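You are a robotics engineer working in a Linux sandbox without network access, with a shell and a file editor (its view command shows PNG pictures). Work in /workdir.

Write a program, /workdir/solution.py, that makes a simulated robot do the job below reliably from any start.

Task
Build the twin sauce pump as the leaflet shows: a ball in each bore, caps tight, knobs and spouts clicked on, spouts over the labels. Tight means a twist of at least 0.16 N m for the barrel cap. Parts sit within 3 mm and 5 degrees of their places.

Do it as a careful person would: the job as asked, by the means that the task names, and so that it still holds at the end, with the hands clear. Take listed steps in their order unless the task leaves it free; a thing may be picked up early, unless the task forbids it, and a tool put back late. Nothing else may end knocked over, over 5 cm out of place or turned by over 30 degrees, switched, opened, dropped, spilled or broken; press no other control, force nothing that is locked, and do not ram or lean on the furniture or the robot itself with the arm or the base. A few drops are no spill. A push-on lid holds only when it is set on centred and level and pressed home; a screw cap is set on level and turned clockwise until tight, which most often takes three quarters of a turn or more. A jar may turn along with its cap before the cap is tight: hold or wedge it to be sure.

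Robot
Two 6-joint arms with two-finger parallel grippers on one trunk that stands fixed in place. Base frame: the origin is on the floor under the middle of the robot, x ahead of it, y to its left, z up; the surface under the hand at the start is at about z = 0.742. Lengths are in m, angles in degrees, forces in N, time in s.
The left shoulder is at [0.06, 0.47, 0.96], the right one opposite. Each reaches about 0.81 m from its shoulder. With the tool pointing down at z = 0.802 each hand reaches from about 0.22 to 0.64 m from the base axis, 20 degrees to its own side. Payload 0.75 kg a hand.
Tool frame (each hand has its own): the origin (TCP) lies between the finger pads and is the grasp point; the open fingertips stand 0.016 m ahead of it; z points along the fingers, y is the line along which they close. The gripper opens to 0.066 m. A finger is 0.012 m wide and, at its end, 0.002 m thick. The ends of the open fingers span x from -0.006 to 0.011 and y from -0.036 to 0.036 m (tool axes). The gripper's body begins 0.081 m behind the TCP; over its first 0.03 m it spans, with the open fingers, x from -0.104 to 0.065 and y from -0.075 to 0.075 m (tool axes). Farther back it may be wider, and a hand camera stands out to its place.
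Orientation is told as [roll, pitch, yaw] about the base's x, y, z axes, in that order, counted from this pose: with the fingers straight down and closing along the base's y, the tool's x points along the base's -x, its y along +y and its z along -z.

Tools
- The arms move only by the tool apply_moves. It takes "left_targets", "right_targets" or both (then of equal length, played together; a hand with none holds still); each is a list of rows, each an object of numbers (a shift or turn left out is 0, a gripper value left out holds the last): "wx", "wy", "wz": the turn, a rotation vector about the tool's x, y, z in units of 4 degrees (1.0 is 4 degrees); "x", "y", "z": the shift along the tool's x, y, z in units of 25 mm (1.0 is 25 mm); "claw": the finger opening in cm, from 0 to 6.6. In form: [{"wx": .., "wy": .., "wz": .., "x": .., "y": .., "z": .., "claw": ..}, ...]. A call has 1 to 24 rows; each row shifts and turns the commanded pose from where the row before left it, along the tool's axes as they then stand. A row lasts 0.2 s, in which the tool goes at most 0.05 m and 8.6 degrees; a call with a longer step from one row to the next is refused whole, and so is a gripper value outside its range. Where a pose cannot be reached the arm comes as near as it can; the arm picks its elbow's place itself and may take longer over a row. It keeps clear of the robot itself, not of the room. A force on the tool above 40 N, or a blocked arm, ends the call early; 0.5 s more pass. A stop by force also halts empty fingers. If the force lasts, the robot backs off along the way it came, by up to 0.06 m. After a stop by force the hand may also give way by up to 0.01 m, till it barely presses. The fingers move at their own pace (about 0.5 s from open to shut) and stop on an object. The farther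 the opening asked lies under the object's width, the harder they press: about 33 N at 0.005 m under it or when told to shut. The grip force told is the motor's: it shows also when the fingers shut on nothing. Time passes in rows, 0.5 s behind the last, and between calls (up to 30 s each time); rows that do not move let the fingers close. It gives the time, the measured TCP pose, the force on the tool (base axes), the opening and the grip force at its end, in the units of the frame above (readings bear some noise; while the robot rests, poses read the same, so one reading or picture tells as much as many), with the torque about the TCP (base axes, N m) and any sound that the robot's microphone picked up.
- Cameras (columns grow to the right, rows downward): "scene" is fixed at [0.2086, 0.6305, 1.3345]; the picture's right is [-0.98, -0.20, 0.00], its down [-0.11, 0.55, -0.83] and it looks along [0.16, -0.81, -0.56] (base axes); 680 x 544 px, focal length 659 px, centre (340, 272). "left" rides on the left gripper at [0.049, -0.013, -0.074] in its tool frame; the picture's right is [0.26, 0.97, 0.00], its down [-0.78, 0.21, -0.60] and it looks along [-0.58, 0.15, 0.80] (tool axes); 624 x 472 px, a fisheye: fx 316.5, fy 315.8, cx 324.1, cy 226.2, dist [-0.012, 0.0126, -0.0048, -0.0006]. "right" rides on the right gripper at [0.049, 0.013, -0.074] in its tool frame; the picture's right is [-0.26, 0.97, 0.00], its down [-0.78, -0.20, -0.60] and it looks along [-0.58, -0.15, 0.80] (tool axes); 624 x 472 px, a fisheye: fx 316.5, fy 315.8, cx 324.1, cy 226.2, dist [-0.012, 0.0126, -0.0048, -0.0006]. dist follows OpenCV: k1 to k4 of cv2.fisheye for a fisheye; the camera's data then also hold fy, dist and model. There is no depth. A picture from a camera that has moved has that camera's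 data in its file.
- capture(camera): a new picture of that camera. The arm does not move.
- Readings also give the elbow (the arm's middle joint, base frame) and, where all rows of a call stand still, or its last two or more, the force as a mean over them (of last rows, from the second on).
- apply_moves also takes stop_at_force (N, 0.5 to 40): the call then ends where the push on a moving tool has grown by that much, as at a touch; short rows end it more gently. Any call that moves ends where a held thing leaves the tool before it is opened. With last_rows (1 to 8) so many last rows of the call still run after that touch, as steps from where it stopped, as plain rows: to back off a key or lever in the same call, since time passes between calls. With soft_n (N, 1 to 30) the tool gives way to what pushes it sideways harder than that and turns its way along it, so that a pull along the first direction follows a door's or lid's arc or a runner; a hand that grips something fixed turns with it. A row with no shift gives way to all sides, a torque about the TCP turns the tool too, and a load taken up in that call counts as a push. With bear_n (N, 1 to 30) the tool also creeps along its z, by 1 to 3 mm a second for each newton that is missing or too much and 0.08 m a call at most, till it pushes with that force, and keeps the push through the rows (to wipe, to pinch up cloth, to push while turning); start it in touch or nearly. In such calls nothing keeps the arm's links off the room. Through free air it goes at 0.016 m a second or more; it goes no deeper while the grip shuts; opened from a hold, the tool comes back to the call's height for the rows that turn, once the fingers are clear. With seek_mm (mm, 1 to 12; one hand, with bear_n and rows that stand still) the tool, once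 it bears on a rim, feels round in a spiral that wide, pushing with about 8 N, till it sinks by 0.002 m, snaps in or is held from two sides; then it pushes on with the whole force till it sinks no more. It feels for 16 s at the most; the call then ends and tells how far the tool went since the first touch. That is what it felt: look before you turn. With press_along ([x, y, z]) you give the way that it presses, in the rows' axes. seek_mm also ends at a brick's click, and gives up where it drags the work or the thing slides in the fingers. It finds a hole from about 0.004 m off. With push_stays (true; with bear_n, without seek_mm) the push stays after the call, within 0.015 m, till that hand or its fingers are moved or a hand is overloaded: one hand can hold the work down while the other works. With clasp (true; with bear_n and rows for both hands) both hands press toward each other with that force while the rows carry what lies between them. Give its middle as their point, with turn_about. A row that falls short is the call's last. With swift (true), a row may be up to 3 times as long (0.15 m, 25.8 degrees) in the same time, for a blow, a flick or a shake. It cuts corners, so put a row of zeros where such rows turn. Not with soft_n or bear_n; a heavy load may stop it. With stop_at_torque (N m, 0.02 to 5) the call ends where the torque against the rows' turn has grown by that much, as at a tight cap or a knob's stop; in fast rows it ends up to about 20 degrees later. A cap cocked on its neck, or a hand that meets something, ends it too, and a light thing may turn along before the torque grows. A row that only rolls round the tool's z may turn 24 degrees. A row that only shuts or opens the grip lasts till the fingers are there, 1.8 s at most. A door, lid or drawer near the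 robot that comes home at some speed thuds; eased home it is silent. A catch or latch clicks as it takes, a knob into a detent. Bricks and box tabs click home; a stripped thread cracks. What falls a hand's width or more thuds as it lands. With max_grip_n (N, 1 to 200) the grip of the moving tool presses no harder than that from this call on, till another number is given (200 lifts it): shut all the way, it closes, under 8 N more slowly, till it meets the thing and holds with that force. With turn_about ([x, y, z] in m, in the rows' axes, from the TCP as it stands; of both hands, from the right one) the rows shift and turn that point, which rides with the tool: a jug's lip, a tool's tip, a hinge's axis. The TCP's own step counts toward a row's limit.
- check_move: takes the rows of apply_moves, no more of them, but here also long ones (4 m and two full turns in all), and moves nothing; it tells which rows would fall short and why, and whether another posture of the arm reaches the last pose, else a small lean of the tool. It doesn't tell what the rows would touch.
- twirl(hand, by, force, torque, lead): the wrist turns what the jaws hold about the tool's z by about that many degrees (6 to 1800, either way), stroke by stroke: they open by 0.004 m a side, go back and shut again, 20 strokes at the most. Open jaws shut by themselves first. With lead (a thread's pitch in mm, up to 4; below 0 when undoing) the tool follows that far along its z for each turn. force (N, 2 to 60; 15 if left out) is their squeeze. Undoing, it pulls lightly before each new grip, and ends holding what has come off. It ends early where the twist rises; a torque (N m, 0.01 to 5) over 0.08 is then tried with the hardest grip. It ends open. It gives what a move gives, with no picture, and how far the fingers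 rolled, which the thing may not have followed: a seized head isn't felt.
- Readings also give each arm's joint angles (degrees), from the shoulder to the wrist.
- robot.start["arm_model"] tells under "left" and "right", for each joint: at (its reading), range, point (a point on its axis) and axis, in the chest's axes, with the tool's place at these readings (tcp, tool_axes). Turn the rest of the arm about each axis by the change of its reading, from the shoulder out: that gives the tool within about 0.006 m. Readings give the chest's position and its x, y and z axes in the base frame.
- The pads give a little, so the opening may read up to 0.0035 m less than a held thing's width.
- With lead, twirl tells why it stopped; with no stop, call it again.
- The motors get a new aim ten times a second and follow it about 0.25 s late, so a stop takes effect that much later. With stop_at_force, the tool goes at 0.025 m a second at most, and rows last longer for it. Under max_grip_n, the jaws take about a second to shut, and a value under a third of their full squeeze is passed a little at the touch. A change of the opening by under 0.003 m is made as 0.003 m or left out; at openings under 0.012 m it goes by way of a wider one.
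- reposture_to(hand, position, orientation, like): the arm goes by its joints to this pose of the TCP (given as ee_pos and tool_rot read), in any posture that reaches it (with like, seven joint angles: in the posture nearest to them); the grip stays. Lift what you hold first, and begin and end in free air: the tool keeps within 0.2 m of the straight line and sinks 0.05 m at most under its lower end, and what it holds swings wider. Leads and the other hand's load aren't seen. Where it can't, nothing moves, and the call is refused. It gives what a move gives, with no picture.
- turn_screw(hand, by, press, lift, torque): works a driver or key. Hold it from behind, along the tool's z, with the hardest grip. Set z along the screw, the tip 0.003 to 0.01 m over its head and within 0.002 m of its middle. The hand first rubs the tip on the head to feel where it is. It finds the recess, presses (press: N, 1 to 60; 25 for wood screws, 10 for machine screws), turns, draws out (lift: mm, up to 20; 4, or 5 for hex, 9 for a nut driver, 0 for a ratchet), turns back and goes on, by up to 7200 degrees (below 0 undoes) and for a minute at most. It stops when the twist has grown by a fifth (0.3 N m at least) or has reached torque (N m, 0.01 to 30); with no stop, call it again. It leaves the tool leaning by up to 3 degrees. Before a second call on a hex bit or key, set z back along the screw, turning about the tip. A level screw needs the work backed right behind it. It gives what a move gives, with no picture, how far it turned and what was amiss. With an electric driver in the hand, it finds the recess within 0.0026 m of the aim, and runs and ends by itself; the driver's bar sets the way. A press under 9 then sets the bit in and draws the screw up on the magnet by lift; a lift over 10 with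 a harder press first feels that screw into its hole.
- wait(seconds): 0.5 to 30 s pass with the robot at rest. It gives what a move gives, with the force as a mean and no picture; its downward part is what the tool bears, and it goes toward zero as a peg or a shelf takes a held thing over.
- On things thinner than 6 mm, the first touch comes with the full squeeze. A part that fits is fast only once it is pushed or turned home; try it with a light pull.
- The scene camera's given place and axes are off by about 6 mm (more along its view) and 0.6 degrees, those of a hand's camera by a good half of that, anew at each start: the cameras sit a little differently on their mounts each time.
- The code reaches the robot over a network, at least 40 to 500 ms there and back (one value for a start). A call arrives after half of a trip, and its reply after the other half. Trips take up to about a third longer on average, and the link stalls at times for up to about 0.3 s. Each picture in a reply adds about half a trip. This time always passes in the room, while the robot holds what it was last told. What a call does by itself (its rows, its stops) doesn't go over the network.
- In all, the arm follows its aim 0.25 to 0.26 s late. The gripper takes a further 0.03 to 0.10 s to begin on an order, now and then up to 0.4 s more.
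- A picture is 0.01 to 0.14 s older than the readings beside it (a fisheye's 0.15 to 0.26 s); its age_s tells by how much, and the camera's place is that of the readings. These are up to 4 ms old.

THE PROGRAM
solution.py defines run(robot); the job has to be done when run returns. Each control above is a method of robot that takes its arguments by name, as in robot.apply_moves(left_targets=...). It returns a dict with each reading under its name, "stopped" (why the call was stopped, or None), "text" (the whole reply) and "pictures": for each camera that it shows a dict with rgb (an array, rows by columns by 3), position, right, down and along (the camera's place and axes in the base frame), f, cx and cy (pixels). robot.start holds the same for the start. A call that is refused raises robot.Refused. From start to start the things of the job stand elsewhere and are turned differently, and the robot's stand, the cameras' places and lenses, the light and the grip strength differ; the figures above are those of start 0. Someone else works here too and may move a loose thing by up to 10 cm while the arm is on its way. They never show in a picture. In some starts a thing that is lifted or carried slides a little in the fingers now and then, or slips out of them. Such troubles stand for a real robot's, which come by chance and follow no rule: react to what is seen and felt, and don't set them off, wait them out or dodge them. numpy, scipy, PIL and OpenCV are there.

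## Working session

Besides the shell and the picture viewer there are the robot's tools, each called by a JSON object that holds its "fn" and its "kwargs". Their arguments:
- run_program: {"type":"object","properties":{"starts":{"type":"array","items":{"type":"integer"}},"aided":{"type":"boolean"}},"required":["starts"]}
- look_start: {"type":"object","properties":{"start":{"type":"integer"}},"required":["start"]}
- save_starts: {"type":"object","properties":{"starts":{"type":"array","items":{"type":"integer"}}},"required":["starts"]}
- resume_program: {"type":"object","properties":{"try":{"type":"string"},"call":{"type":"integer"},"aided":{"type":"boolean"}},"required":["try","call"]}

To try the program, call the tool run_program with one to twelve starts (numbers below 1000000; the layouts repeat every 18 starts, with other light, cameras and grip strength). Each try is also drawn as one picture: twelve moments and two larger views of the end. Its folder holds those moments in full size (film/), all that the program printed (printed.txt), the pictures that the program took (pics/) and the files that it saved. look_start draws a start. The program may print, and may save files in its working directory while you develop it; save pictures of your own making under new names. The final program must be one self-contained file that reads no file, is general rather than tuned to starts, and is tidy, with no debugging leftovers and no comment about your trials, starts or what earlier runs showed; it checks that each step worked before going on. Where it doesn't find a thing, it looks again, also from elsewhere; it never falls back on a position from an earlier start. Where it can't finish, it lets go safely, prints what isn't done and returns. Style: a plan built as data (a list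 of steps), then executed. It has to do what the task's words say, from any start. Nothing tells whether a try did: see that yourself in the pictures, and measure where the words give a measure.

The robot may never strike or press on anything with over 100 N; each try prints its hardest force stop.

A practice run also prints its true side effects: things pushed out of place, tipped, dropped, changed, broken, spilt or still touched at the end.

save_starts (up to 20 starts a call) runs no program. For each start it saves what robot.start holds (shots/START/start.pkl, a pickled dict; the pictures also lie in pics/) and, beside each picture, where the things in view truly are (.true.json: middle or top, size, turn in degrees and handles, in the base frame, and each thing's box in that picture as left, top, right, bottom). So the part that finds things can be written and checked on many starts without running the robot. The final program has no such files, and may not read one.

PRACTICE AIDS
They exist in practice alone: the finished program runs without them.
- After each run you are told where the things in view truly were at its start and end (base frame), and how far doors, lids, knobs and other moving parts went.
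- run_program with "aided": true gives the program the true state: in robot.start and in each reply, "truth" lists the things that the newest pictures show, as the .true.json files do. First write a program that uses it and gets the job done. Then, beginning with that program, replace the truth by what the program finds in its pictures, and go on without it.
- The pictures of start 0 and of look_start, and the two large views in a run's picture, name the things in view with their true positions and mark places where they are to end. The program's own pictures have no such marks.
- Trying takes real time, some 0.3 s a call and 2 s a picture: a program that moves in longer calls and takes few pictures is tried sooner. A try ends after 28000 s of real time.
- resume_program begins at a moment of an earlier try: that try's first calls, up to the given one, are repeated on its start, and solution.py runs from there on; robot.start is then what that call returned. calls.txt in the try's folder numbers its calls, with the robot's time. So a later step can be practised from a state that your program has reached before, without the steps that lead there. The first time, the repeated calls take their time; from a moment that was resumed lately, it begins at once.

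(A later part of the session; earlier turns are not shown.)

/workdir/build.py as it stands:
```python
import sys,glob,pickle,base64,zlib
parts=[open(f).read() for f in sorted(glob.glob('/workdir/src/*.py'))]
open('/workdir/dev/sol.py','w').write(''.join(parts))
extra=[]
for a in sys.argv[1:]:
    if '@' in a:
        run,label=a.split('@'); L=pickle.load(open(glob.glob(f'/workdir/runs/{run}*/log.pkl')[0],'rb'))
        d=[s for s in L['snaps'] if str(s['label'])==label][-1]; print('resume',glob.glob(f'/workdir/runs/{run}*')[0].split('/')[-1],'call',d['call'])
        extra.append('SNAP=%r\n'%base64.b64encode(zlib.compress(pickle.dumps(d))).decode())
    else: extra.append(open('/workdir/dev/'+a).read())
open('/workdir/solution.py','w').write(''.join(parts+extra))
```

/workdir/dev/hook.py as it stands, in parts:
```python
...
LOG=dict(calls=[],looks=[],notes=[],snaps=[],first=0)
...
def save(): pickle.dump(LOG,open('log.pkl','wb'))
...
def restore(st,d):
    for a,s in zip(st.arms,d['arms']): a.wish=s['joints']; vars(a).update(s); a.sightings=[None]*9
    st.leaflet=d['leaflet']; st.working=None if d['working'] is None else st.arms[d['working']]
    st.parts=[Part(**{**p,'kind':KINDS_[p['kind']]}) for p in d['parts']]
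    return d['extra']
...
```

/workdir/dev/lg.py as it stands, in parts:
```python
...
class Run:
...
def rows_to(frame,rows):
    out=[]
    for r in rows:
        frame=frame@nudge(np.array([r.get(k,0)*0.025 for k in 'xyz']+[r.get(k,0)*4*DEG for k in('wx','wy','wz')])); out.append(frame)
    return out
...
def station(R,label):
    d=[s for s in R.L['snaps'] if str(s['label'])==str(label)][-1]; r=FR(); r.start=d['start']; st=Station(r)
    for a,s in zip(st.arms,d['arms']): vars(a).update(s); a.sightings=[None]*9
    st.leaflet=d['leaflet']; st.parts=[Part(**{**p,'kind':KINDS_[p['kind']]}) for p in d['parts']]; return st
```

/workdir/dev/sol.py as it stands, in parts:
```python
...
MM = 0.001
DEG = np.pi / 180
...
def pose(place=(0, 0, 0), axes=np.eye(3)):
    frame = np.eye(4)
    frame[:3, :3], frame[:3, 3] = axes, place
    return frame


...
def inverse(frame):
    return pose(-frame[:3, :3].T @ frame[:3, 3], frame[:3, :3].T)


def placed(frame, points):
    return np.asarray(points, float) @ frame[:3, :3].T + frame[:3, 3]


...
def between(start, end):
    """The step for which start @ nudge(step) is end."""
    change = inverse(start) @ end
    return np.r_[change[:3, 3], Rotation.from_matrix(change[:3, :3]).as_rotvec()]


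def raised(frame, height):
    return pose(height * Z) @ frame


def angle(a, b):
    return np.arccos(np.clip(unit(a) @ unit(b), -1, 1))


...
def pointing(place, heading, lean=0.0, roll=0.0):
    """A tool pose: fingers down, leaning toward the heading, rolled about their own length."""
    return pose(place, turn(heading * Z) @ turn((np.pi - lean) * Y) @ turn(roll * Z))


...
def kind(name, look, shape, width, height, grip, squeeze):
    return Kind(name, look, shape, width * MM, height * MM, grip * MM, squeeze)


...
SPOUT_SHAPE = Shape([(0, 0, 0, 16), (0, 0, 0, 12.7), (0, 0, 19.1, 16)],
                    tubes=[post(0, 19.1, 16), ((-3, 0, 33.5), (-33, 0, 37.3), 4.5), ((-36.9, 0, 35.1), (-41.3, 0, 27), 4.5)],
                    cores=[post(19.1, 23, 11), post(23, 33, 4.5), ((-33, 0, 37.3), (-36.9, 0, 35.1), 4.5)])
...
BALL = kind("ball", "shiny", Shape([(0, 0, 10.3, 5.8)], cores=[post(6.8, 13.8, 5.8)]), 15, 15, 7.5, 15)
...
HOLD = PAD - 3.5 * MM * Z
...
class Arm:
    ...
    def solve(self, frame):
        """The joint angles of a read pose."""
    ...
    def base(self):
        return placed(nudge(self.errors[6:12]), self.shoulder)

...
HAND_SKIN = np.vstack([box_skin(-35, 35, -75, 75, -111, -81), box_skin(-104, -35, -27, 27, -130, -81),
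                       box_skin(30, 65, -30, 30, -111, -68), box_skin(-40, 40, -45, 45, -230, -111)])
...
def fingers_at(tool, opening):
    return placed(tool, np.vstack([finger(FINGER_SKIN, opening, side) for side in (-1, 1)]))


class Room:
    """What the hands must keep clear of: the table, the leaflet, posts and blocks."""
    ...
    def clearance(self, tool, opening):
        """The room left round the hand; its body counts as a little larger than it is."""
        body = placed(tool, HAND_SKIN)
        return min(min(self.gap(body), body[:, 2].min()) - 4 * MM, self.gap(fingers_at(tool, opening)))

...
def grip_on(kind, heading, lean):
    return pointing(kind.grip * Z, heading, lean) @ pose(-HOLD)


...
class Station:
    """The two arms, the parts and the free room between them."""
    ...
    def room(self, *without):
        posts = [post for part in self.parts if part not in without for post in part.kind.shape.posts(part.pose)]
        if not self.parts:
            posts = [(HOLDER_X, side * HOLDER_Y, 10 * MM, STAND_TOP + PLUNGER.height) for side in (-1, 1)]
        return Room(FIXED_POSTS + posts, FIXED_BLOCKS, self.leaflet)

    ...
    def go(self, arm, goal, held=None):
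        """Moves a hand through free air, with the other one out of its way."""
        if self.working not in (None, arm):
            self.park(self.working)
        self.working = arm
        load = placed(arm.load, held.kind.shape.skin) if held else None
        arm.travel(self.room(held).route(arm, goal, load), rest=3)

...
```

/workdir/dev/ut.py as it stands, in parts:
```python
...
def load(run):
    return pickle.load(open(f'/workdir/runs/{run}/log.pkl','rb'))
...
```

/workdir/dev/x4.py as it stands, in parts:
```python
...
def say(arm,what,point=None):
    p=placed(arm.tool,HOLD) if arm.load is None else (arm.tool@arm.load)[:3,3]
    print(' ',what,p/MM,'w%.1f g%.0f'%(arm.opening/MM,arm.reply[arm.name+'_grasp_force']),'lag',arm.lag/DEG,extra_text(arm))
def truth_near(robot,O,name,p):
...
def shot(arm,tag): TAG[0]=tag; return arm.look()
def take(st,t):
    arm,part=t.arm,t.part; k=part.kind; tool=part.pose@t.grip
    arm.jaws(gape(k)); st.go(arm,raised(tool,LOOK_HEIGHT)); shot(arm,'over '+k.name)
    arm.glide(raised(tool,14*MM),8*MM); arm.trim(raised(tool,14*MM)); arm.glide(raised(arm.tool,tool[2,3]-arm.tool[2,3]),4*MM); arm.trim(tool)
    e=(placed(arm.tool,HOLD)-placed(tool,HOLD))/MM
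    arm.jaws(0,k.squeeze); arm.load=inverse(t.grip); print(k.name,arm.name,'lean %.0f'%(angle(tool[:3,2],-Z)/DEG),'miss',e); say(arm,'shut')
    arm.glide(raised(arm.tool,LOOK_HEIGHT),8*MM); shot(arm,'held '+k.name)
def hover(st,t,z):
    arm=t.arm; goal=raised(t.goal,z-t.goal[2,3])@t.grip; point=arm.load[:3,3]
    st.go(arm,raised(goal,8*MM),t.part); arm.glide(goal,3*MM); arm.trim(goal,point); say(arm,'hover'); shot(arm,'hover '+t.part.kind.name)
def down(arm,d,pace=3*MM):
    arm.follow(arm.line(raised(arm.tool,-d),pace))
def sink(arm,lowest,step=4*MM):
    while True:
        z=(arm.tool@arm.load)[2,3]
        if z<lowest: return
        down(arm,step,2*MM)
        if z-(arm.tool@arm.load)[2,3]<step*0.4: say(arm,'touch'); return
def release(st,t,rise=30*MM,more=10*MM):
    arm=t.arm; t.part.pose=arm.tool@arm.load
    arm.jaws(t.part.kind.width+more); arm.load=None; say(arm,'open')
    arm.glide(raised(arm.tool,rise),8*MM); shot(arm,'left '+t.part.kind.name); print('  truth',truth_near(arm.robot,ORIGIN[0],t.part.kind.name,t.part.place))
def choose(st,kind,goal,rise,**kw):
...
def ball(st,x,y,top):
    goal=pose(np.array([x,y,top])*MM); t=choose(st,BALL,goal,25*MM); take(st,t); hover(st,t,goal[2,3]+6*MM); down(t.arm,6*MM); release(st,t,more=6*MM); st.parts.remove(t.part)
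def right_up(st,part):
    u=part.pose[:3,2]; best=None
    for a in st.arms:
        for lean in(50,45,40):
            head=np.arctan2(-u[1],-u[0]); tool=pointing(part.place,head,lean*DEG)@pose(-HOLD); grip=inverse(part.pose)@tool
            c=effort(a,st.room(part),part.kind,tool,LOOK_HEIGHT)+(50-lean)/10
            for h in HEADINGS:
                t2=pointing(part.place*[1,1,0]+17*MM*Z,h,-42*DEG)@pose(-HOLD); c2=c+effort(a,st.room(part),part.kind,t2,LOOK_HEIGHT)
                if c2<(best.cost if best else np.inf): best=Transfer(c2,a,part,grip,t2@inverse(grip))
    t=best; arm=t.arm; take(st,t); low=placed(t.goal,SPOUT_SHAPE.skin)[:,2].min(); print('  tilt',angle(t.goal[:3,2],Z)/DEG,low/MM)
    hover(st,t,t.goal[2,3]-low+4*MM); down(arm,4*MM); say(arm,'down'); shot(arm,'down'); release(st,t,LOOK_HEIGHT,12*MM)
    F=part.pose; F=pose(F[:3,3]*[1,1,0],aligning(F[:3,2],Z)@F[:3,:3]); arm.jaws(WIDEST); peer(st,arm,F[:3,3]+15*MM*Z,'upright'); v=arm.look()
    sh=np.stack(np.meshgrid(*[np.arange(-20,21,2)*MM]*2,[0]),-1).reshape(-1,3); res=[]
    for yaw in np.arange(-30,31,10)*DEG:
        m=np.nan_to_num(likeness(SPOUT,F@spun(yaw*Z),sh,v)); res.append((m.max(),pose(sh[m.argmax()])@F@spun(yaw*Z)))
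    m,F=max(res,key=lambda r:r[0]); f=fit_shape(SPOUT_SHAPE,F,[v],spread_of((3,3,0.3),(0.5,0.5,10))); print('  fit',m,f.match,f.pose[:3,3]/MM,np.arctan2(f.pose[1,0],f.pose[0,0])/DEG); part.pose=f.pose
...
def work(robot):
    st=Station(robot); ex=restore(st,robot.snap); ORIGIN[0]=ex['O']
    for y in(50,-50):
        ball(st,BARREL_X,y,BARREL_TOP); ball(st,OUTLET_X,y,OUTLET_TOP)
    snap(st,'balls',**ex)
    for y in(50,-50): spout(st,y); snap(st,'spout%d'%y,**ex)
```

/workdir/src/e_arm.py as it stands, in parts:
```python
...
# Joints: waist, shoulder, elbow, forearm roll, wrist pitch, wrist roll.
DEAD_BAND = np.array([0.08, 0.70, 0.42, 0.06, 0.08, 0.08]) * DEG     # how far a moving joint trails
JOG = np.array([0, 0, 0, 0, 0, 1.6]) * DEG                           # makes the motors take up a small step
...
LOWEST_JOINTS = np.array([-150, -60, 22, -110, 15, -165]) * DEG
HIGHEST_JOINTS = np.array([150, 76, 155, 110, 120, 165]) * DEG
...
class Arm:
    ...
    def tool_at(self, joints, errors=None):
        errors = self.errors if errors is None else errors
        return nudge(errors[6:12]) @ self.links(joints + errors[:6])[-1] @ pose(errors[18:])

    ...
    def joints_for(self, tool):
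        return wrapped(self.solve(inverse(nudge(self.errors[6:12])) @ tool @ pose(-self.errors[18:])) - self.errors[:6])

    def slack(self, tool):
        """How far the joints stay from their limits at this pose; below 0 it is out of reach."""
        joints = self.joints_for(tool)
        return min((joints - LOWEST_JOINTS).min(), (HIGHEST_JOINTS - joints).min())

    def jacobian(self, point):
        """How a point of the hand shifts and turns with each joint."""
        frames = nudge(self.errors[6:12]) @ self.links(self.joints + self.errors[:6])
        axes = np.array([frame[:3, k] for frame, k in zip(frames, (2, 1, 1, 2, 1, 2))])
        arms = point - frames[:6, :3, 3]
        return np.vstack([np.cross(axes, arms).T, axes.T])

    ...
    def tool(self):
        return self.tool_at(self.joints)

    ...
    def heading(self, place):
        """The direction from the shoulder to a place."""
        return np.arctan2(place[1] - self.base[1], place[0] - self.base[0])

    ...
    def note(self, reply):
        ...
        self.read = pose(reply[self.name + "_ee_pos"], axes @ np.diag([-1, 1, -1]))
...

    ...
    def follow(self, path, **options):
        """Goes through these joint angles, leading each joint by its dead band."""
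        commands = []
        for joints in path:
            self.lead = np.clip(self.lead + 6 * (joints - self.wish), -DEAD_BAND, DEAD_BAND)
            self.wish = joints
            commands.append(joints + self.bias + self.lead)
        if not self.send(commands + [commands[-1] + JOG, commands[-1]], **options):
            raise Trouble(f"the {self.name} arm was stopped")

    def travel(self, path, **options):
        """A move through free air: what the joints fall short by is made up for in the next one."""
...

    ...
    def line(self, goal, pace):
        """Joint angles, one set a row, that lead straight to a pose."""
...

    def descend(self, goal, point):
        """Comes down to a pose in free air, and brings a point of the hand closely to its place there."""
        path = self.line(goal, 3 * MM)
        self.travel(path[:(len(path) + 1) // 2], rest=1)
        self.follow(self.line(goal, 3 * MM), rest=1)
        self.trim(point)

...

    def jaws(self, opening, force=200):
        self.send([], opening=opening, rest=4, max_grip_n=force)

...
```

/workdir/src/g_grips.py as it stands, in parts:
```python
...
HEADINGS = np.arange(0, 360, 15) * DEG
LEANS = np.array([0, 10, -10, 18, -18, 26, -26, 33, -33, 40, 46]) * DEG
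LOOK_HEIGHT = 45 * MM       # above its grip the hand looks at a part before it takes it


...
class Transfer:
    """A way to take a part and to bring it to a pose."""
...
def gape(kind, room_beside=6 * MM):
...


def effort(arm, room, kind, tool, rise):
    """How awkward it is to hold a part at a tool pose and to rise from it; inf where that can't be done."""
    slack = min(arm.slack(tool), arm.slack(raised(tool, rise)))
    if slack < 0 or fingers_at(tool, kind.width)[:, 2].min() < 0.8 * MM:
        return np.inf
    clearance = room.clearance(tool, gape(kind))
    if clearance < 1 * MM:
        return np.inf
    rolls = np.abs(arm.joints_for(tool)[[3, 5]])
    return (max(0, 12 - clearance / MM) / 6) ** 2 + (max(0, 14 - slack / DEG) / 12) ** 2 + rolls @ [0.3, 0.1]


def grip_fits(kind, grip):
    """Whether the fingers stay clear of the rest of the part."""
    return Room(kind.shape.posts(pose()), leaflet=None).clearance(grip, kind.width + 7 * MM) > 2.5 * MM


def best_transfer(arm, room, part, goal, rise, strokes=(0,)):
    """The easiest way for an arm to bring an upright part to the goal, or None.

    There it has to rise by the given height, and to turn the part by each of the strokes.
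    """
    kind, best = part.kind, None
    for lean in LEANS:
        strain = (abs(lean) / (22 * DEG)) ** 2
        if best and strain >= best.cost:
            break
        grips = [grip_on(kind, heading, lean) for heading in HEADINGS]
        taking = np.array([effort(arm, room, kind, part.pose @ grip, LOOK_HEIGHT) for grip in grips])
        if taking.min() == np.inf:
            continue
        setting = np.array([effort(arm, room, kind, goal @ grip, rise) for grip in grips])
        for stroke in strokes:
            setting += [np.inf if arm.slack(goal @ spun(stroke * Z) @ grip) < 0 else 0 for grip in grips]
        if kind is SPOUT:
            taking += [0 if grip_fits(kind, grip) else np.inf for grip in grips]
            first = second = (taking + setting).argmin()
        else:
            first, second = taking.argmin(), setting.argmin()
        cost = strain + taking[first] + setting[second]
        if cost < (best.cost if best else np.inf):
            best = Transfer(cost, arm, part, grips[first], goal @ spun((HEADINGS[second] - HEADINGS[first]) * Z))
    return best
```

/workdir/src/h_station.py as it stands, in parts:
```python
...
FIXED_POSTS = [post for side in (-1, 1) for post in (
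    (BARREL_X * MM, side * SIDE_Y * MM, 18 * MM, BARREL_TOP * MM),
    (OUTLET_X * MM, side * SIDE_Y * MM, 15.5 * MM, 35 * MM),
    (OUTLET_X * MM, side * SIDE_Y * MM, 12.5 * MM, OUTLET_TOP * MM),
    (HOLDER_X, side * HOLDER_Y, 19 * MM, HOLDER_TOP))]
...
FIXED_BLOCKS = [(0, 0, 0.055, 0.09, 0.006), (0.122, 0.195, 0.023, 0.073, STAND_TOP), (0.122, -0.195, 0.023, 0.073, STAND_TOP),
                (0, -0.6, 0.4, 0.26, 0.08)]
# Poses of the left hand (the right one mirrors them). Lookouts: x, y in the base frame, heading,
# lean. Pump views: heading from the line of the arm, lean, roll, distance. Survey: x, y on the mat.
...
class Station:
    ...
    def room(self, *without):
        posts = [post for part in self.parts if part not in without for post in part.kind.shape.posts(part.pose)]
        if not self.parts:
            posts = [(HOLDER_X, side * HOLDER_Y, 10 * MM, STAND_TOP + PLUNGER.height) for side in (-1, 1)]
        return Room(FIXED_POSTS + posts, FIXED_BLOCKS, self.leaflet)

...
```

```bash
cd /workdir && sed -i 's/if not self.send(commands + \[commands\[-1\] + JOG, commands\[-1\]\], \*\*options):/if not self.send(commands, **options):/' src/e_arm.py && cat > dev/x5.py <<'E'

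def work(robot):
    st=Station(robot); ex=restore(st,robot.snap); out={0:[],1:[],2:[]}; rng=np.random.default_rng(1)
    for arm in st.arms:
        n=0
        while n<5:
            p=np.array([rng.uniform(-0.1,0.12),rng.uniform(-0.05,0.2)*arm.side,rng.uniform(0.04,0.2)]); goal=pose(p)@grip_on(BALL,arm.heading(p)+rng.uniform(-1,1),rng.choice([0,0,10,18,26,33])*DEG)
            if min(arm.slack(goal),arm.slack(raised(goal,0.04)))<0 or st.room().clearance(raised(goal,-0.02),0.066)<0.01: continue
            n+=1; e=lambda:(placed(arm.tool,HOLD)-placed(arm.tool_at(arm.wish),HOLD))/MM
            for mode in rng.permutation(3):
                st.go(arm,raised(goal,32*MM)); r=[]
                arm.follow(arm.line(raised(goal,16*MM),8.1*MM),rest=1); r.append(e())
                for k,z in enumerate((10,7.5,5,2.5,0,-6)):
                    wish=arm.tool_at(arm.wish); here=placed(arm.tool,HOLD); miss=np.r_[placed(wish,HOLD)-here,Rotation.from_matrix(wish[:3,:3]@arm.tool[:3,:3].T).as_rotvec()]
                    if k==0 or mode==0: arm.bias+=0.7*(arm.wish-arm.joints)
                    else:
                        free=[0,3,4,5]; w=np.r_[1,1,0,[0.02]*3]; arm.bias[free]+=(0.7 if mode==1 else 1)*np.linalg.lstsq(arm.jacobian(here)[:,free]*w[:,None],miss*w,rcond=None)[0]
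                    arm.follow([arm.joints_for(raised(goal,z*MM))],rest=0 if mode==2 else 1); r.append(e())
                out[mode].append([np.hypot(*x[:2]) for x in r]+[x[2] for x in r])
    for m,o in out.items():
        o=np.array(o); note('out',m,o); print(m,'rms',np.sqrt((o**2).mean(0))); print('  max',np.abs(o).max(0))
E
python3 build.py hook.py x5.py 010_start0@ready
```

```text
resume 010_start0 call 65
```

{"fn": "resume_program", "kwargs": {"try": "010_start0", "call": 65, "aided": true}}

```text
start 0: the program ran to its end; ended at 415 s after 241 calls; force stops 0; side effects: none; picture: runs/016_start0/film.png
truly, at the start (base frame, m): valve ball middle [0.321, 0.178, 0.749], turned -19.0 degrees; valve ball middle [0.617, -0.178, 0.749], turned 89.0 degrees; plunger middle [0.57, 0.155, 0.815], turned 90.0 degrees; return spring middle [0.398, 0.113, 0.76], turned 58.0 degrees; portion collar middle [0.298, -0.031, 0.748], turned 19.0 degrees; valve ball middle [0.508, 0.088, 0.749], turned 154.0 degrees; valve ball middle [0.343, -0.026, 0.749], turned 22.0 degrees; plunger middle [0.57, -0.335, 0.815], turned 90.0 degrees; return spring middle [0.609, -0.267, 0.76], turned 130.0 degrees; portion collar middle [0.47, -0.239, 0.748], turned 120.0 degrees; barrel cap middle [0.561, -0.053, 0.75], turned 80.0 degrees; plunger knob middle [0.338, -0.14, 0.754], turned -64.0 degrees; spout middle [0.339, 0.094, 0.754], turned -85.0 degrees; barrel cap middle [0.415, -0.348, 0.75], turned -5.0 degrees; plunger knob middle [0.348, -0.232, 0.754], turned 13.0 degrees; spout middle [0.293, -0.215, 0.754], turned 5.0 degrees
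truly, at the end (base frame, m): valve ball middle [0.321, 0.178, 0.749], turned -19.0 degrees; valve ball middle [0.617, -0.178, 0.749], turned 89.0 degrees; plunger middle [0.57, 0.155, 0.815], turned 90.0 degrees; return spring middle [0.398, 0.113, 0.76], turned 58.0 degrees; portion collar middle [0.298, -0.031, 0.748], turned 19.0 degrees; valve ball middle [0.508, 0.088, 0.749], turned 154.0 degrees; valve ball middle [0.343, -0.026, 0.749], turned 22.0 degrees; plunger middle [0.57, -0.335, 0.815], turned 90.0 degrees; return spring middle [0.609, -0.267, 0.76], turned 130.0 degrees; portion collar middle [0.47, -0.239, 0.748], turned 120.0 degrees; barrel cap middle [0.561, -0.053, 0.75], turned 80.0 degrees; plunger knob middle [0.338, -0.14, 0.754], turned -64.0 degrees; spout middle [0.339, 0.094, 0.754], turned -85.0 degrees; barrel cap middle [0.415, -0.348, 0.75], turned -5.0 degrees; spout middle [0.293, -0.215, 0.754], turned 5.0 degrees; twin pump body middle [0.45, -0.09, 0.785], turned -90.0 degrees
0 rms [1.45 0.97 1.21 1.16 0.99 1.17 0.95 2.38 1.33 1.1  1.92 1.77 1.72 2.26]
  max [2.64 2.33 2.68 1.95 1.82 2.35 1.7  4.97 2.83 3.11 3.11 4.21 4.04 4.03]
1 rms [1.37 1.   1.1  1.04 0.82 0.77 1.04 3.54 2.89 1.84 1.96 1.6  2.31 1.66]
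  max [2.57 2.21 2.6  2.4  1.44 1.07 1.73 9.74 7.57 3.85 4.63 3.23 4.32 2.76]
2 rms [1.36 0.8  0.82 0.8  1.   1.17 1.02 2.08 2.21 2.24 1.37 1.51 1.98 1.22]
  max [2.03 1.47 1.34 1.27 2.44 2.46 1.91 3.58 6.39 5.69 3.6  4.11 5.57 2.88]
```

```bash
cd /workdir/dev; python3 - <<'E'
from lg import *
R=Run('016_start0'); R0=Run('010_start0'); st=station(R0,'ready')
D=[]
for a in st.arms:
    aim=a.aim; prev=a.solve(aim)
    for i,(n,kw,d) in enumerate(R.calls):
        if a.name+'_targets' in kw:
            fr=rows_to(aim,kw[a.name+'_targets']); aim=fr[-1]; q0=a.joints.copy(); a.note(d); c=a.solve(aim)
            D.append(np.r_[i,len(fr),(c-prev)/DEG,(a.joints-q0)/DEG,(c-a.joints)/DEG,a.joints/DEG,(a.read[:3,3]-aim[:3,3])/MM,d['time_s'],d[a.name+'_ft_force'],d[a.name+'_wrist_torque']]); prev=c
D=np.array(D); np.save('D16.npy',D)
for r in D[24:56]: print('%3d %2d'%(r[0],r[1]),'dcmd',r[3:5],'lag',r[14:20],'e',r[26:29].round(1),'el%.0f'%r[22],r[30:33])
E
```

```text
 24  5 dcmd [-4.66  2.72] lag [-0.07 -1.66  0.65  0.16 -0.11  0.03] e [  0.2  -0.1 -12.5] el43 [ 12.8 -14.8  -2.3]
 25  3 dcmd [1.83 2.06] lag [-0.12  0.19  0.42  0.1  -0.02  0.13] e [ 2.  -1.2  4. ] el45 [-3.3  5.2  1.9]
 26  2 dcmd [0.55 0.51] lag [-0.17  0.41  0.35  0.09  0.04  0.23] e [ 2.6 -1.1  5.7] el46 [ 0.6 -1.3  3.9]
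 27  2 dcmd [0.15 0.21] lag [-0.24  0.36  0.46  0.19 -0.14 -0.02] e [ 2.8 -0.8  5.8] el46 [ 1.6 -1.4  4.4]
 28  2 dcmd [0.15 0.2 ] lag [-0.2   0.3   0.27  0.15 -0.19 -0.03] e [ 1.9 -0.   4.2] el46 [-3.9  4.4  1.8]
 29  2 dcmd [0.16 0.2 ] lag [-0.15  0.06  0.5   0.13 -0.62 -0.03] e [1.  0.3 3.1] el46 [-4.5  5.8  2. ]
 30  2 dcmd [0.16 0.19] lag [-0.09 -0.05  0.22  0.03  0.02 -0.03] e [ 1.2 -0.3  0.6] el47 [ 2.7 -4.4  1.8]
 31  2 dcmd [0.4  0.43] lag [-0.02  0.34  0.51 -0.04 -0.3  -0.02] e [ 1.6 -1.5  5.8] el47 [0.1 0.2 3.5]
 32  5 dcmd [-3.59 -4.17] lag [ 0.03 -1.65 -0.18  0.06  0.09  0.02] e [ -2.    1.7 -16.9] el43 [ 4.5 -5.3 -5.6]
 33  3 dcmd [1.97 2.58] lag [ 0.08  0.31  0.18 -0.05 -0.01  0.05] e [ 0.4 -1.4  3.9] el46 [ 1.5 -2.5  3.2]
 34  1 dcmd [0.66 0.24] lag [ 0.11  0.47 -0.06 -0.13  0.3   0.04] e [ 0.5 -1.7  4.2] el46 [ 1.  -1.4  3.9]
 35  1 dcmd [0.15 0.21] lag [ 0.17  0.31  0.13 -0.14  0.01 -0.08] e [-0.1 -1.7  3.6] el46 [-1.6  0.1  3.1]
 36  1 dcmd [0.15 0.2 ] lag [ 0.2   0.34 -0.05 -0.14  0.23 -0.14] e [-0.4 -1.9  3. ] el47 [ 2.2 -1.9  3.3]
 37  1 dcmd [0.16 0.2 ] lag [ 0.16  0.37 -0.13 -0.13  0.37 -0.19] e [ 0.1 -1.8  2.9] el47 [-2.6  3.1  2.2]
 38  1 dcmd [0.16 0.19] lag [-0.02  0.27  0.03 -0.04 -0.13 -0.19] e [0.4 0.  2.7] el47 [-4.2  6.1  1.7]
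 39  1 dcmd [0.4  0.43] lag [-0.19  0.12  0.36  0.05 -0.55 -0.18] e [1.3 1.  2.9] el47 [-3.9  5.9  0.9]
 40  5 dcmd [-3.59 -4.17] lag [-0.18 -1.62  0.08  0.06 -0.01 -0.15] e [  0.    2.3 -15.3] el43 [ 1.4 -0.2 -5.7]
 41  3 dcmd [1.95 2.85] lag [-0.15  0.36 -0.09  0.02  0.2   0.05] e [1.6 0.2 3. ] el46 [ 1.1 -1.2  3.8]
 42  2 dcmd [ 0.67 -0.06] lag [-0.1   0.38 -0.06  0.01  0.12  0.26] e [ 1.2 -0.1  3.3] el46 [-1.3  2.4  2.5]
 43  2 dcmd [0.26 0.06] lag [-0.05  0.17  0.13 -0.12 -0.27  0.29] e [0.7 0.5 2.3] el46 [-4.7  7.5  1.6]
 44  2 dcmd [0.04 0.29] lag [ 0.03 -0.01  0.06 -0.08  0.19 -0.04] e [ 0.6 -0.7  0.2] el46 [ 4.5 -4.7  2.8]
 45  2 dcmd [-0.    0.17] lag [ 0.09 -0.07  0.26 -0.09  0.02  0.05] e [ 0.3 -1.2  0.6] el46 [-2.3  1.9  1.5]
 46  2 dcmd [0.07 0.32] lag [ 0.11 -0.    0.23 -0.09  0.07  0.  ] e [ 0.3 -1.5  1.1] el47 [ 3.3 -3.8  2.1]
 47  2 dcmd [0.42 0.45] lag [ 0.15  0.37  0.16 -0.08  0.14 -0.03] e [ 0.4 -2.3  4.3] el47 [ 1.1 -1.8  3.5]
 48 12 dcmd [-15.94  34.29] lag [ 0.01 -1.4   0.38  0.37 -0.32 -0.4 ] e [ -1.4   0.6 -12.1] el81 [10.3 -8.9 -4.4]
 49  3 dcmd [3.2  0.52] lag [-0.14  0.41  0.24 -0.14 -0.07  0.18] e [ 2.7 -0.3  5.4] el82 [ 1.6 -0.7  4.1]
 50  2 dcmd [0.99 0.04] lag [-0.28  0.38  0.1   0.88  0.18 -0.82] e [ 2.6 -0.1  4.7] el82 [ 0.5 -0.3  4.6]
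 51  2 dcmd [ 0.36 -0.08] lag [-0.29  0.37 -0.04  0.87  0.26 -0.45] e [2.2 0.4 3.8] el82 [-2.7  3.5  3.3]
 52  2 dcmd [ 0.31 -0.1 ] lag [-0.25  0.26 -0.17  0.88  0.08 -0.62] e [0.8 1.3 1.6] el82 [-5.4  3.5  3.8]
 53  2 dcmd [ 0.22 -0.1 ] lag [-0.14  0.3  -0.17  0.1  -0.11  0.16] e [0.4 1.4 1.7] el82 [-2.5  3.1  5.3]
 54  2 dcmd [ 0.31 -0.01] lag [-0.06  0.22 -0.09 -0.21 -0.6   0.47] e [-0.5  1.9  0.5] el82 [-6.8  6.4  4.1]
 55  2 dcmd [0.67 0.1 ] lag [-0.    0.43 -0.06  0.33 -0.39 -0.49] e [-0.3  0.1  3.2] el82 [-3.1  2.3  4.1]
```

```bash
cd /workdir/dev; cat > t26.py <<'E'
from lg import *
import sys
def series(name):
    R=Run(name); R0=Run('010_start0'); st=station(R0,'ready'); out={}
    for a in st.arms:
        aim=a.aim; prev=a.solve(aim); D=[]; a.errors=a.errors*0
        for i,(n,kw,d) in enumerate(R.calls):
            if a.name+'_targets' in kw:
                fr=rows_to(aim,kw[a.name+'_targets']); aim=fr[-1]; q0=a.joints.copy(); a.note(d); c=a.solve(aim); J=a.jacobian(a.read[:3,3])
                tau=J.T@np.r_[d[a.name+'_ft_force'],d[a.name+'_wrist_torque']]
                D.append(dict(i=i,rows=len(fr),dc=c-prev,dq=a.joints-q0,lag=c-a.joints,tau=tau,J=J,q=a.joints.copy())); prev=c
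        out[a.name]=D
    return out
if __name__=='__main__':
    S=series('016_start0')
    for h,D in S.items():
        lag=np.array([d['lag'] for d in D]); tau=np.array([d['tau'] for d in D]); dc=np.array([d['dc'] for d in D]); dq=np.array([d['dq'] for d in D]); small=np.array([d['rows']<=2 for d in D])
        for j in range(6):
            p=np.polyfit(lag[:,j]/DEG,tau[:,j],1); r=tau[:,j]-np.polyval(p,lag[:,j]/DEG); p2=np.polyfit(dc[small,j],dq[small,j],1)
            print(h,j,'tau sd %.3f'%tau[:,j].std(),'kp %.1f'%(-p[0]/DEG),'resid %.3f'%r.std(),'corr %.2f'%np.corrcoef(lag[:,j],tau[:,j])[0,1],'| slope %.2f'%p2[0],'dc sd %.2f resid %.2f'%(dc[small,j].std()/DEG,(dq[small,j]-np.polyval(p2,dc[small,j])).std()/DEG))
    for d in S['left'][33:47]: print(d['dc']/DEG,d['dq']/DEG,d['tau'])
E
python3 t26.py
```

```text
left 0 tau sd 0.363 kp 23.9 resid 0.359 corr -0.14 | slope 0.47 dc sd 0.06 resid 0.06
left 1 tau sd 1.512 kp 81.1 resid 1.248 corr -0.57 | slope 0.80 dc sd 0.26 resid 0.18
left 2 tau sd 1.965 kp 78.2 resid 1.888 corr -0.28 | slope 1.01 dc sd 0.31 resid 0.25
left 3 tau sd 0.097 kp 2.3 resid 0.096 corr -0.15 | slope 0.94 dc sd 0.29 resid 0.30
left 4 tau sd 1.521 kp 19.5 resid 1.517 corr -0.07 | slope 1.16 dc sd 0.33 resid 0.28
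left 5 tau sd 0.047 kp -0.5 resid 0.047 corr 0.07 | slope 1.06 dc sd 0.32 resid 0.36
right 0 tau sd 0.365 kp 14.0 resid 0.364 corr -0.08 | slope 0.86 dc sd 0.06 resid 0.06
right 1 tau sd 1.489 kp 113.2 resid 1.036 corr -0.72 | slope 0.69 dc sd 0.18 resid 0.17
right 2 tau sd 1.559 kp 101.3 resid 1.379 corr -0.47 | slope 0.98 dc sd 0.24 resid 0.26
right 3 tau sd 0.174 kp -1.0 resid 0.174 corr 0.03 | slope 0.95 dc sd 0.14 resid 0.14
right 4 tau sd 0.911 kp 0.5 resid 0.911 corr -0.00 | slope 0.93 dc sd 0.31 resid 0.27
right 5 tau sd 0.034 kp -2.1 resid 0.033 corr 0.23 | slope 1.08 dc sd 0.21 resid 0.17
[ 0.06  1.97  2.58 -0.01 -2.34  0.05] [ 0.02  0.02  2.22  0.1  -2.24  0.02] [-0.17 -1.74 -1.42 -0.14 -0.29 -0.06]
[ 0.06  0.66  0.24 -0.08 -0.76  0.03] [ 0.02  0.5   0.48 -0.01 -1.07  0.04] [-0.04 -2.04 -1.32 -0.1  -0.07 -0.02]
[ 0.07  0.15  0.21 -0.1  -0.32  0.01] [ 0.01  0.31  0.02 -0.09 -0.03  0.14] [-0.69 -1.37 -0.39 -0.16  0.43  0.04]
[ 0.05  0.15  0.2  -0.01 -0.48 -0.13] [ 0.02  0.12  0.39 -0.01 -0.71 -0.07] [ 0.25 -1.8  -1.43  0.11 -0.26  0.03]
[ 0.03  0.16  0.2  -0.   -0.36 -0.06] [ 0.08  0.13  0.27 -0.   -0.5  -0.02] [-0.01 -0.75  0.48  0.04  0.82 -0.02]
[-0.04  0.16  0.19  0.   -0.29 -0.04] [ 0.14  0.27  0.03 -0.09  0.21 -0.04] [0.24 0.02 1.66 0.25 1.6  0.1 ]
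[-0.18  0.4   0.43  0.09 -1.18  0.  ] [-0.02  0.55  0.11 -0.01 -0.76 -0.01] [ 0.41  0.63  1.99  0.14  1.69 -0.01]
[ 0.03 -3.59 -4.17  0.01  5.68 -0.02] [ 0.02 -1.85 -3.89 -0.    5.14 -0.05] [ 0.52  2.76  1.13  0.25 -0.51  0.02]
[-0.14  1.95  2.85  0.06 -2.37  0.04] [-0.17 -0.04  3.02  0.11 -2.59 -0.15] [ 0.05 -1.95 -1.26 -0.05 -0.04 -0.  ]
[-0.01  0.67 -0.06 -0.01 -0.55  0.15] [-0.07  0.66 -0.09  0.   -0.46 -0.06] [ 0.26 -0.83  0.26  0.03  0.81  0.02]
[ 0.03  0.26  0.06 -0.01 -0.32  0.19] [-0.01  0.47 -0.13  0.11  0.07  0.16] [ 0.62  0.22  2.08  0.14  1.93 -0.02]
[ 0.04  0.04  0.29 -0.09 -0.62  0.08] [-0.03  0.23  0.36 -0.12 -1.08  0.41] [ 0.24 -1.96 -2.29  0.19 -1.01  0.05]
[ 0.06 -0.    0.17 -0.   -0.11 -0.21] [ 0.    0.05 -0.02  0.01  0.07 -0.3 ] [-0.34 -0.35  0.51 -0.1   0.73  0.02]
[ 0.06  0.07  0.32 -0.01 -0.4  -0.  ] [ 0.04  0.    0.35 -0.   -0.45  0.04] [ 0.1  -1.43 -1.71  0.04 -0.72 -0.01]
```

```bash
cd /workdir && python3 - <<'E'
p='src/e_arm.py'; s=open(p).read()
a=s.index('    def descend('); b=s.index('    def jaws(')
s=s[:a]+'''    def glide(self, goal, pace=8 * MM):
        self.follow(self.line(goal, pace), rest=1)

    def descend(self, goal, point):
        """Comes down to a pose in free air, and brings a point of the hand closely to its place there."""
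        if self.tool[2, 3] - goal[2, 3] > 16 * MM:
            self.travel(self.line(raised(goal, 8 * MM), 10 * MM), rest=1)
        self.glide(goal)
        self.trim(point)

    def trim(self, point, tolerance=0.55 * MM):
        """Takes out what a point of the hand is off sideways, by the wrist, which has little friction."""
        weights = np.r_[1, 1, 0, [0.02] * 3]
        for _ in range(5):
            goal, here = self.tool_at(self.wish), placed(self.tool, point)
            miss = np.r_[placed(goal, point) - here, Rotation.from_matrix(goal[:3, :3] @ self.tool[:3, :3].T).as_rotvec()]
            if np.hypot(*miss[:2]) < tolerance:
                return
            self.bias[3:] += 0.8 * np.linalg.lstsq(self.jacobian(here)[:, 3:] * weights[:, None], miss * weights, rcond=None)[0]
            self.lead[1:3] *= 0.5
            self.follow([self.wish + JOG, self.wish], rest=2)

'''+s[b:]
s=s.replace("np.array([0.08, 0.70, 0.42, 0.06, 0.08, 0.08])","np.array([0.12, 0.72, 0.3, 0.06, 0.08, 0.08])")
open(p,'w').write(s)
E
cat > dev/x5.py <<'E'

def work(robot):
    import re
    st=Station(robot); ex=restore(st,robot.snap); rng=np.random.default_rng(1); out=[]
    R=lambda s:dict(zip(("x","y","z","wx","wy","wz"),np.r_[s[:3]/0.025,s[3:]/(4*DEG)].tolist()))
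    for arm in st.arms:
        n=0
        while n<60:
            x,y=rng.uniform(0.17,0.33),rng.uniform(-0.1,0.3)*arm.side; g=pointing([x,y,0.90],np.arctan2(y-arm.shoulder[1],x-0.06)+rng.uniform(-2.4,2.4),rng.uniform(-40,45)*DEG)
            if min(min((q-LOWEST_JOINTS).min(),(HIGHEST_JOINTS-q).min()) for q in map(arm.solve,(g,raised(g,-0.16))))<0: continue
            n+=1; fr=[arm.aim,raised(g,0.1)]+[raised(g,-0.007*k) for k in range(23)]
            r=robot.check_move(**{arm.name+'_targets':[R(between(a,b)) for a,b in zip(fr,fr[1:])]}); m=re.findall(r'row (\d+): ([^;]*);',r['text'])
            note('probe',g,fr[int(m[0][0])] if m else None,m[0][1] if m else '',r['text'])
        n=0
        while n<8:
            p=np.array([rng.uniform(-0.1,0.12),rng.uniform(-0.05,0.2)*arm.side,rng.uniform(0.04,0.2)]); goal=pose(p)@grip_on(BALL,arm.heading(p)+rng.uniform(-1,1),rng.choice([0,0,10,18,26,33])*DEG)
            if min(arm.slack(goal),arm.slack(raised(goal,0.04)))<0 or st.room().clearance(raised(goal,-0.02),0.066)<0.01: continue
            n+=1; e=lambda:(placed(arm.tool,HOLD)-placed(arm.tool_at(arm.wish),HOLD))/MM
            st.go(arm,raised(goal,25*MM)); k=len(LOG['calls']); arm.descend(goal,HOLD); r=[e()]; k=len(LOG['calls'])-k; arm.glide(raised(goal,-7*MM)); r.append(e()); arm.glide(raised(goal,-21*MM)); r.append(e())
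            out.append([np.hypot(*x[:2]) for x in r]+[x[2] for x in r]+[k]); arm.glide(raised(goal,0.02))
    o=np.array(out); print('rms',np.sqrt((o**2).mean(0))); print('max',np.abs(o).max(0),o.mean(0))
E
python3 build.py hook.py x5.py 010_start0@ready
```

```text
resume 010_start0 call 65
```

{"fn": "resume_program", "kwargs": {"try": "010_start0", "call": 65, "aided": true}}

```text
start 0: the program ran to its end; ended at 359 s after 246 calls; force stops 0; side effects: none; picture: runs/017_start0/film.png
truly, at the start (base frame, m): valve ball middle [0.321, 0.178, 0.749], turned -19.0 degrees; valve ball middle [0.617, -0.178, 0.749], turned 89.0 degrees; plunger middle [0.57, 0.155, 0.815], turned 90.0 degrees; return spring middle [0.398, 0.113, 0.76], turned 58.0 degrees; portion collar middle [0.298, -0.031, 0.748], turned 19.0 degrees; valve ball middle [0.508, 0.088, 0.749], turned 154.0 degrees; valve ball middle [0.343, -0.026, 0.749], turned 22.0 degrees; plunger middle [0.57, -0.335, 0.815], turned 90.0 degrees; return spring middle [0.609, -0.267, 0.76], turned 130.0 degrees; portion collar middle [0.47, -0.239, 0.748], turned 120.0 degrees; barrel cap middle [0.561, -0.053, 0.75], turned 80.0 degrees; plunger knob middle [0.338, -0.14, 0.754], turned -64.0 degrees; spout middle [0.339, 0.094, 0.754], turned -85.0 degrees; barrel cap middle [0.415, -0.348, 0.75], turned -5.0 degrees; plunger knob middle [0.348, -0.232, 0.754], turned 13.0 degrees; spout middle [0.293, -0.215, 0.754], turned 5.0 degrees
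truly, at the end (base frame, m): valve ball middle [0.321, 0.178, 0.749], turned -19.0 degrees; valve ball middle [0.617, -0.178, 0.749], turned 89.0 degrees; plunger middle [0.57, 0.155, 0.815], turned 90.0 degrees; return spring middle [0.398, 0.113, 0.76], turned 58.0 degrees; portion collar middle [0.298, -0.031, 0.748], turned 19.0 degrees; valve ball middle [0.508, 0.088, 0.749], turned 154.0 degrees; valve ball middle [0.343, -0.026, 0.749], turned 22.0 degrees; plunger middle [0.57, -0.335, 0.815], turned 90.0 degrees; return spring middle [0.609, -0.267, 0.76], turned 130.0 degrees; portion collar middle [0.47, -0.239, 0.748], turned 120.0 degrees; barrel cap middle [0.561, -0.053, 0.75], turned 80.0 degrees; plunger knob middle [0.338, -0.14, 0.754], turned -64.0 degrees; spout middle [0.339, 0.094, 0.754], turned -85.0 degrees; plunger knob middle [0.348, -0.232, 0.754], turned 13.0 degrees; spout middle [0.293, -0.215, 0.754], turned 5.0 degrees; twin pump body middle [0.45, -0.09, 0.785], turned -90.0 degrees
rms [0.33 0.8  1.   1.01 1.09 0.78 4.2 ]
max [0.52 1.57 1.74 2.37 2.59 1.56 7.  ] [ 0.29  0.71  0.88 -0.53 -0.43  0.07  3.75]
```

```bash
cd /workdir/dev; python3 - <<'E'
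from lg import *
from collections import Counter
R=Run('017_start0'); P=[a[1:] for n,a,k in R.notes if a[0]=='probe']; print(Counter(p[2] for p in P))
def gap(tool,x0,top,which):
    pts=placed(tool,HAND_SKIN) if which==0 else fingers_at(tool,0.066)
    d=np.c_[pts[:,0]-x0,pts[:,2]-top]; return (np.linalg.norm(np.maximum(d,0),axis=1)+np.minimum(d.max(1),0)).min()
hit=[raised(p[1],0.0035) for p in P if 'body' in p[2]]; free=[raised(p[0],-0.154) for p in P if p[1] is None]
res=[]
for x0 in np.arange(0.15,0.22,0.005):
    for top in np.arange(0.77,0.85,0.005):
        g=np.array([min(gap(t,x0,top,0),gap(t,x0,top,1)) for t in hit]); res.append((g.std(),x0,top,g.mean(),g.max(),g.min(),np.sort([min(gap(t,x0,top,0),gap(t,x0,top,1)) for t in free])[:4]))
for r in sorted(res,key=lambda r:r[0])[:4]: print(np.array(r[:6])/MM,r[6]/MM)
print(len(hit),len(free))
E
```

```text
Counter({'': 57, "the arm would meet the robot's body": 53, 'joint 6 at its end (1 is at the shoulder)': 4, 'the arm would meet the other arm': 3, 'the arm is stretched': 2, 'joint 5 at its end (1 is at the shoulder)': 1})
[  5.86 180.   830.    -4.75   3.76 -21.58] [-18.02 -16.36 -10.35  -5.68]
[  5.86 185.   835.    -9.75  -1.24 -26.58] [-23.02 -21.36 -15.35 -10.68]
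[  5.86 190.   840.   -14.75  -6.24 -31.58] [-28.02 -26.36 -20.35 -15.68]
[  5.86 195.   845.   -19.75 -11.24 -36.58] [-33.02 -31.36 -25.35 -20.68]
53 57
```

```bash
cd /workdir && python3 - <<'E'
p='src/h_station.py'; s=open(p).read()
s=s.replace('''        return Room(FIXED_POSTS + posts, FIXED_BLOCKS, self.leaflet)''','''        shoulder = max((arm.base for arm in self.arms if arm.sightings), key=lambda base: base[0])
        trunk = (shoulder[0] - 0.2, 0, 0.2 + TRUNK_FRONT, 1, shoulder[2] + TRUNK_TOP)
        return Room(FIXED_POSTS + posts, FIXED_BLOCKS + [trunk], self.leaflet)''')
s=s.replace('''# Poses of the left hand''','''TRUNK_FRONT, TRUNK_TOP = 0.123, -0.128      # the edge of the robot's own platform, from a shoulder
# Poses of the left hand''')
open(p,'w').write(s)
p='src/g_grips.py'; s=open(p).read()
s=s.replace('''LOOK_HEIGHT = 45 * MM       # above its grip the hand looks at a part before it takes it
''','''LOOK_BACK = 50 * MM         # so far back from its grip the hand looks at a part before it takes it
LIFT = 28 * MM
''')
a=s.index('def effort('); b=s.index('def grip_fits')
s=s[:a]+'''def backed(tool, distance):
    return tool @ pose(-distance * Z)


def effort(arm, room, kind, tool, rise):
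    """How awkward it is to hold a part at a tool pose, to rise from it and to back off; inf if impossible."""
    slack = min(arm.slack(frame) for frame in (tool, raised(tool, rise), backed(tool, LOOK_BACK)))
    if slack < 0 or fingers_at(tool, kind.width)[:, 2].min() < 0.8 * MM:
        return np.inf
    clearance = min(room.clearance(frame, gape(kind)) for frame in (tool, backed(tool, LOOK_BACK)))
    if clearance < 1 * MM:
        return np.inf
    rolls = np.abs(arm.joints_for(tool)[[3, 5]])
    return (max(0, 12 - clearance / MM) / 6) ** 2 + (max(0, 14 - slack / DEG) / 12) ** 2 + rolls @ [0.3, 0.1]


'''+s[b:]
s=s.replace("part.pose @ grip, LOOK_HEIGHT)","part.pose @ grip, LIFT)")
open(p,'w').write(s)
p='dev/x4.py'; s=open(p).read()
a=s.index('def take('); b=s.index('def sink(')
s=s[:a]+'''def take(st,t):
    arm,part=t.arm,t.part; k=part.kind; tool=part.pose@t.grip
    arm.jaws(gape(k)); st.go(arm,backed(tool,LOOK_BACK)); shot(arm,'over '+k.name)
    arm.descend(backed(tool,10*MM),HOLD); arm.glide(tool,11*MM)
    e=(placed(arm.tool,HOLD)-placed(tool,HOLD))/MM
    arm.jaws(0,k.squeeze); arm.load=inverse(t.grip); print(k.name,arm.name,'lean %.0f'%(angle(tool[:3,2],-Z)/DEG),'miss',e); say(arm,'shut')
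    arm.glide(raised(tool,LIFT)); shot(arm,'held '+k.name)
def hover(st,t,z):
    arm=t.arm; goal=raised(t.goal,z-t.goal[2,3])@t.grip; point=arm.load[:3,3]
    st.go(arm,raised(goal,17*MM),t.part); shot(arm,'hover '+t.part.kind.name); arm.descend(goal,point); say(arm,'hover')
def down(arm,d,pace=8*MM):
    arm.glide(raised(arm.tool_at(arm.wish),-d),pace)
'''+s[b:]
s=s.replace("down(arm,step,2*MM)","down(arm,step)").replace("'lag',arm.lag/DEG,","'dz %.1f'%((arm.tool[2,3]-arm.tool_at(arm.wish)[2,3])/MM),")
s=s.replace("    arm.glide(raised(arm.tool,rise),8*MM); shot","    arm.wish=arm.joints; arm.glide(raised(arm.tool,rise),8*MM); shot")
a=s.index('def right_up'); b=s.index("    t=best; arm=t.arm")
s=s[:a]+'''def right_up(st,part):
    u=part.pose[:3,2]; best=None; room=st.room(part)
    for a in st.arms:
        for lean in(58,54,50,45):
            head=np.arctan2(-u[1],-u[0]); tool=pointing(part.place,head,lean*DEG)@pose(-HOLD); grip=inverse(part.pose)@tool
            c=effort(a,room,part.kind,tool,LIFT)+(58-lean)/5
            if c==np.inf: continue
            for h in HEADINGS:
                for l2 in(46,42,38):
                    F=pointing(part.place,h,-l2*DEG)@pose(-HOLD)@inverse(grip); F=raised(F,-placed(F,SPOUT_SHAPE.skin)[:,2].min()); c2=c+effort(a,room,part.kind,F@grip,LIFT)+(46-l2)/5
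                    if c2<(best.cost if best else np.inf): best=Transfer(c2,a,part,grip,F)
'''+s[b:]
s=s.replace("release(st,t,LOOK_HEIGHT,12*MM)","release(st,t,LIFT,12*MM)")
s=s.replace("    for y in(50,-50):\n        ball(","    for y in(50,-50):\n        ball(")
s=s.replace("print(' ',what,p/MM,","print(' ',what,(p/MM).round(1),")
open(p,'w').write(s)
E
python3 build.py hook.py x4.py 010_start0@ready
```

```text
resume 010_start0 call 65
```

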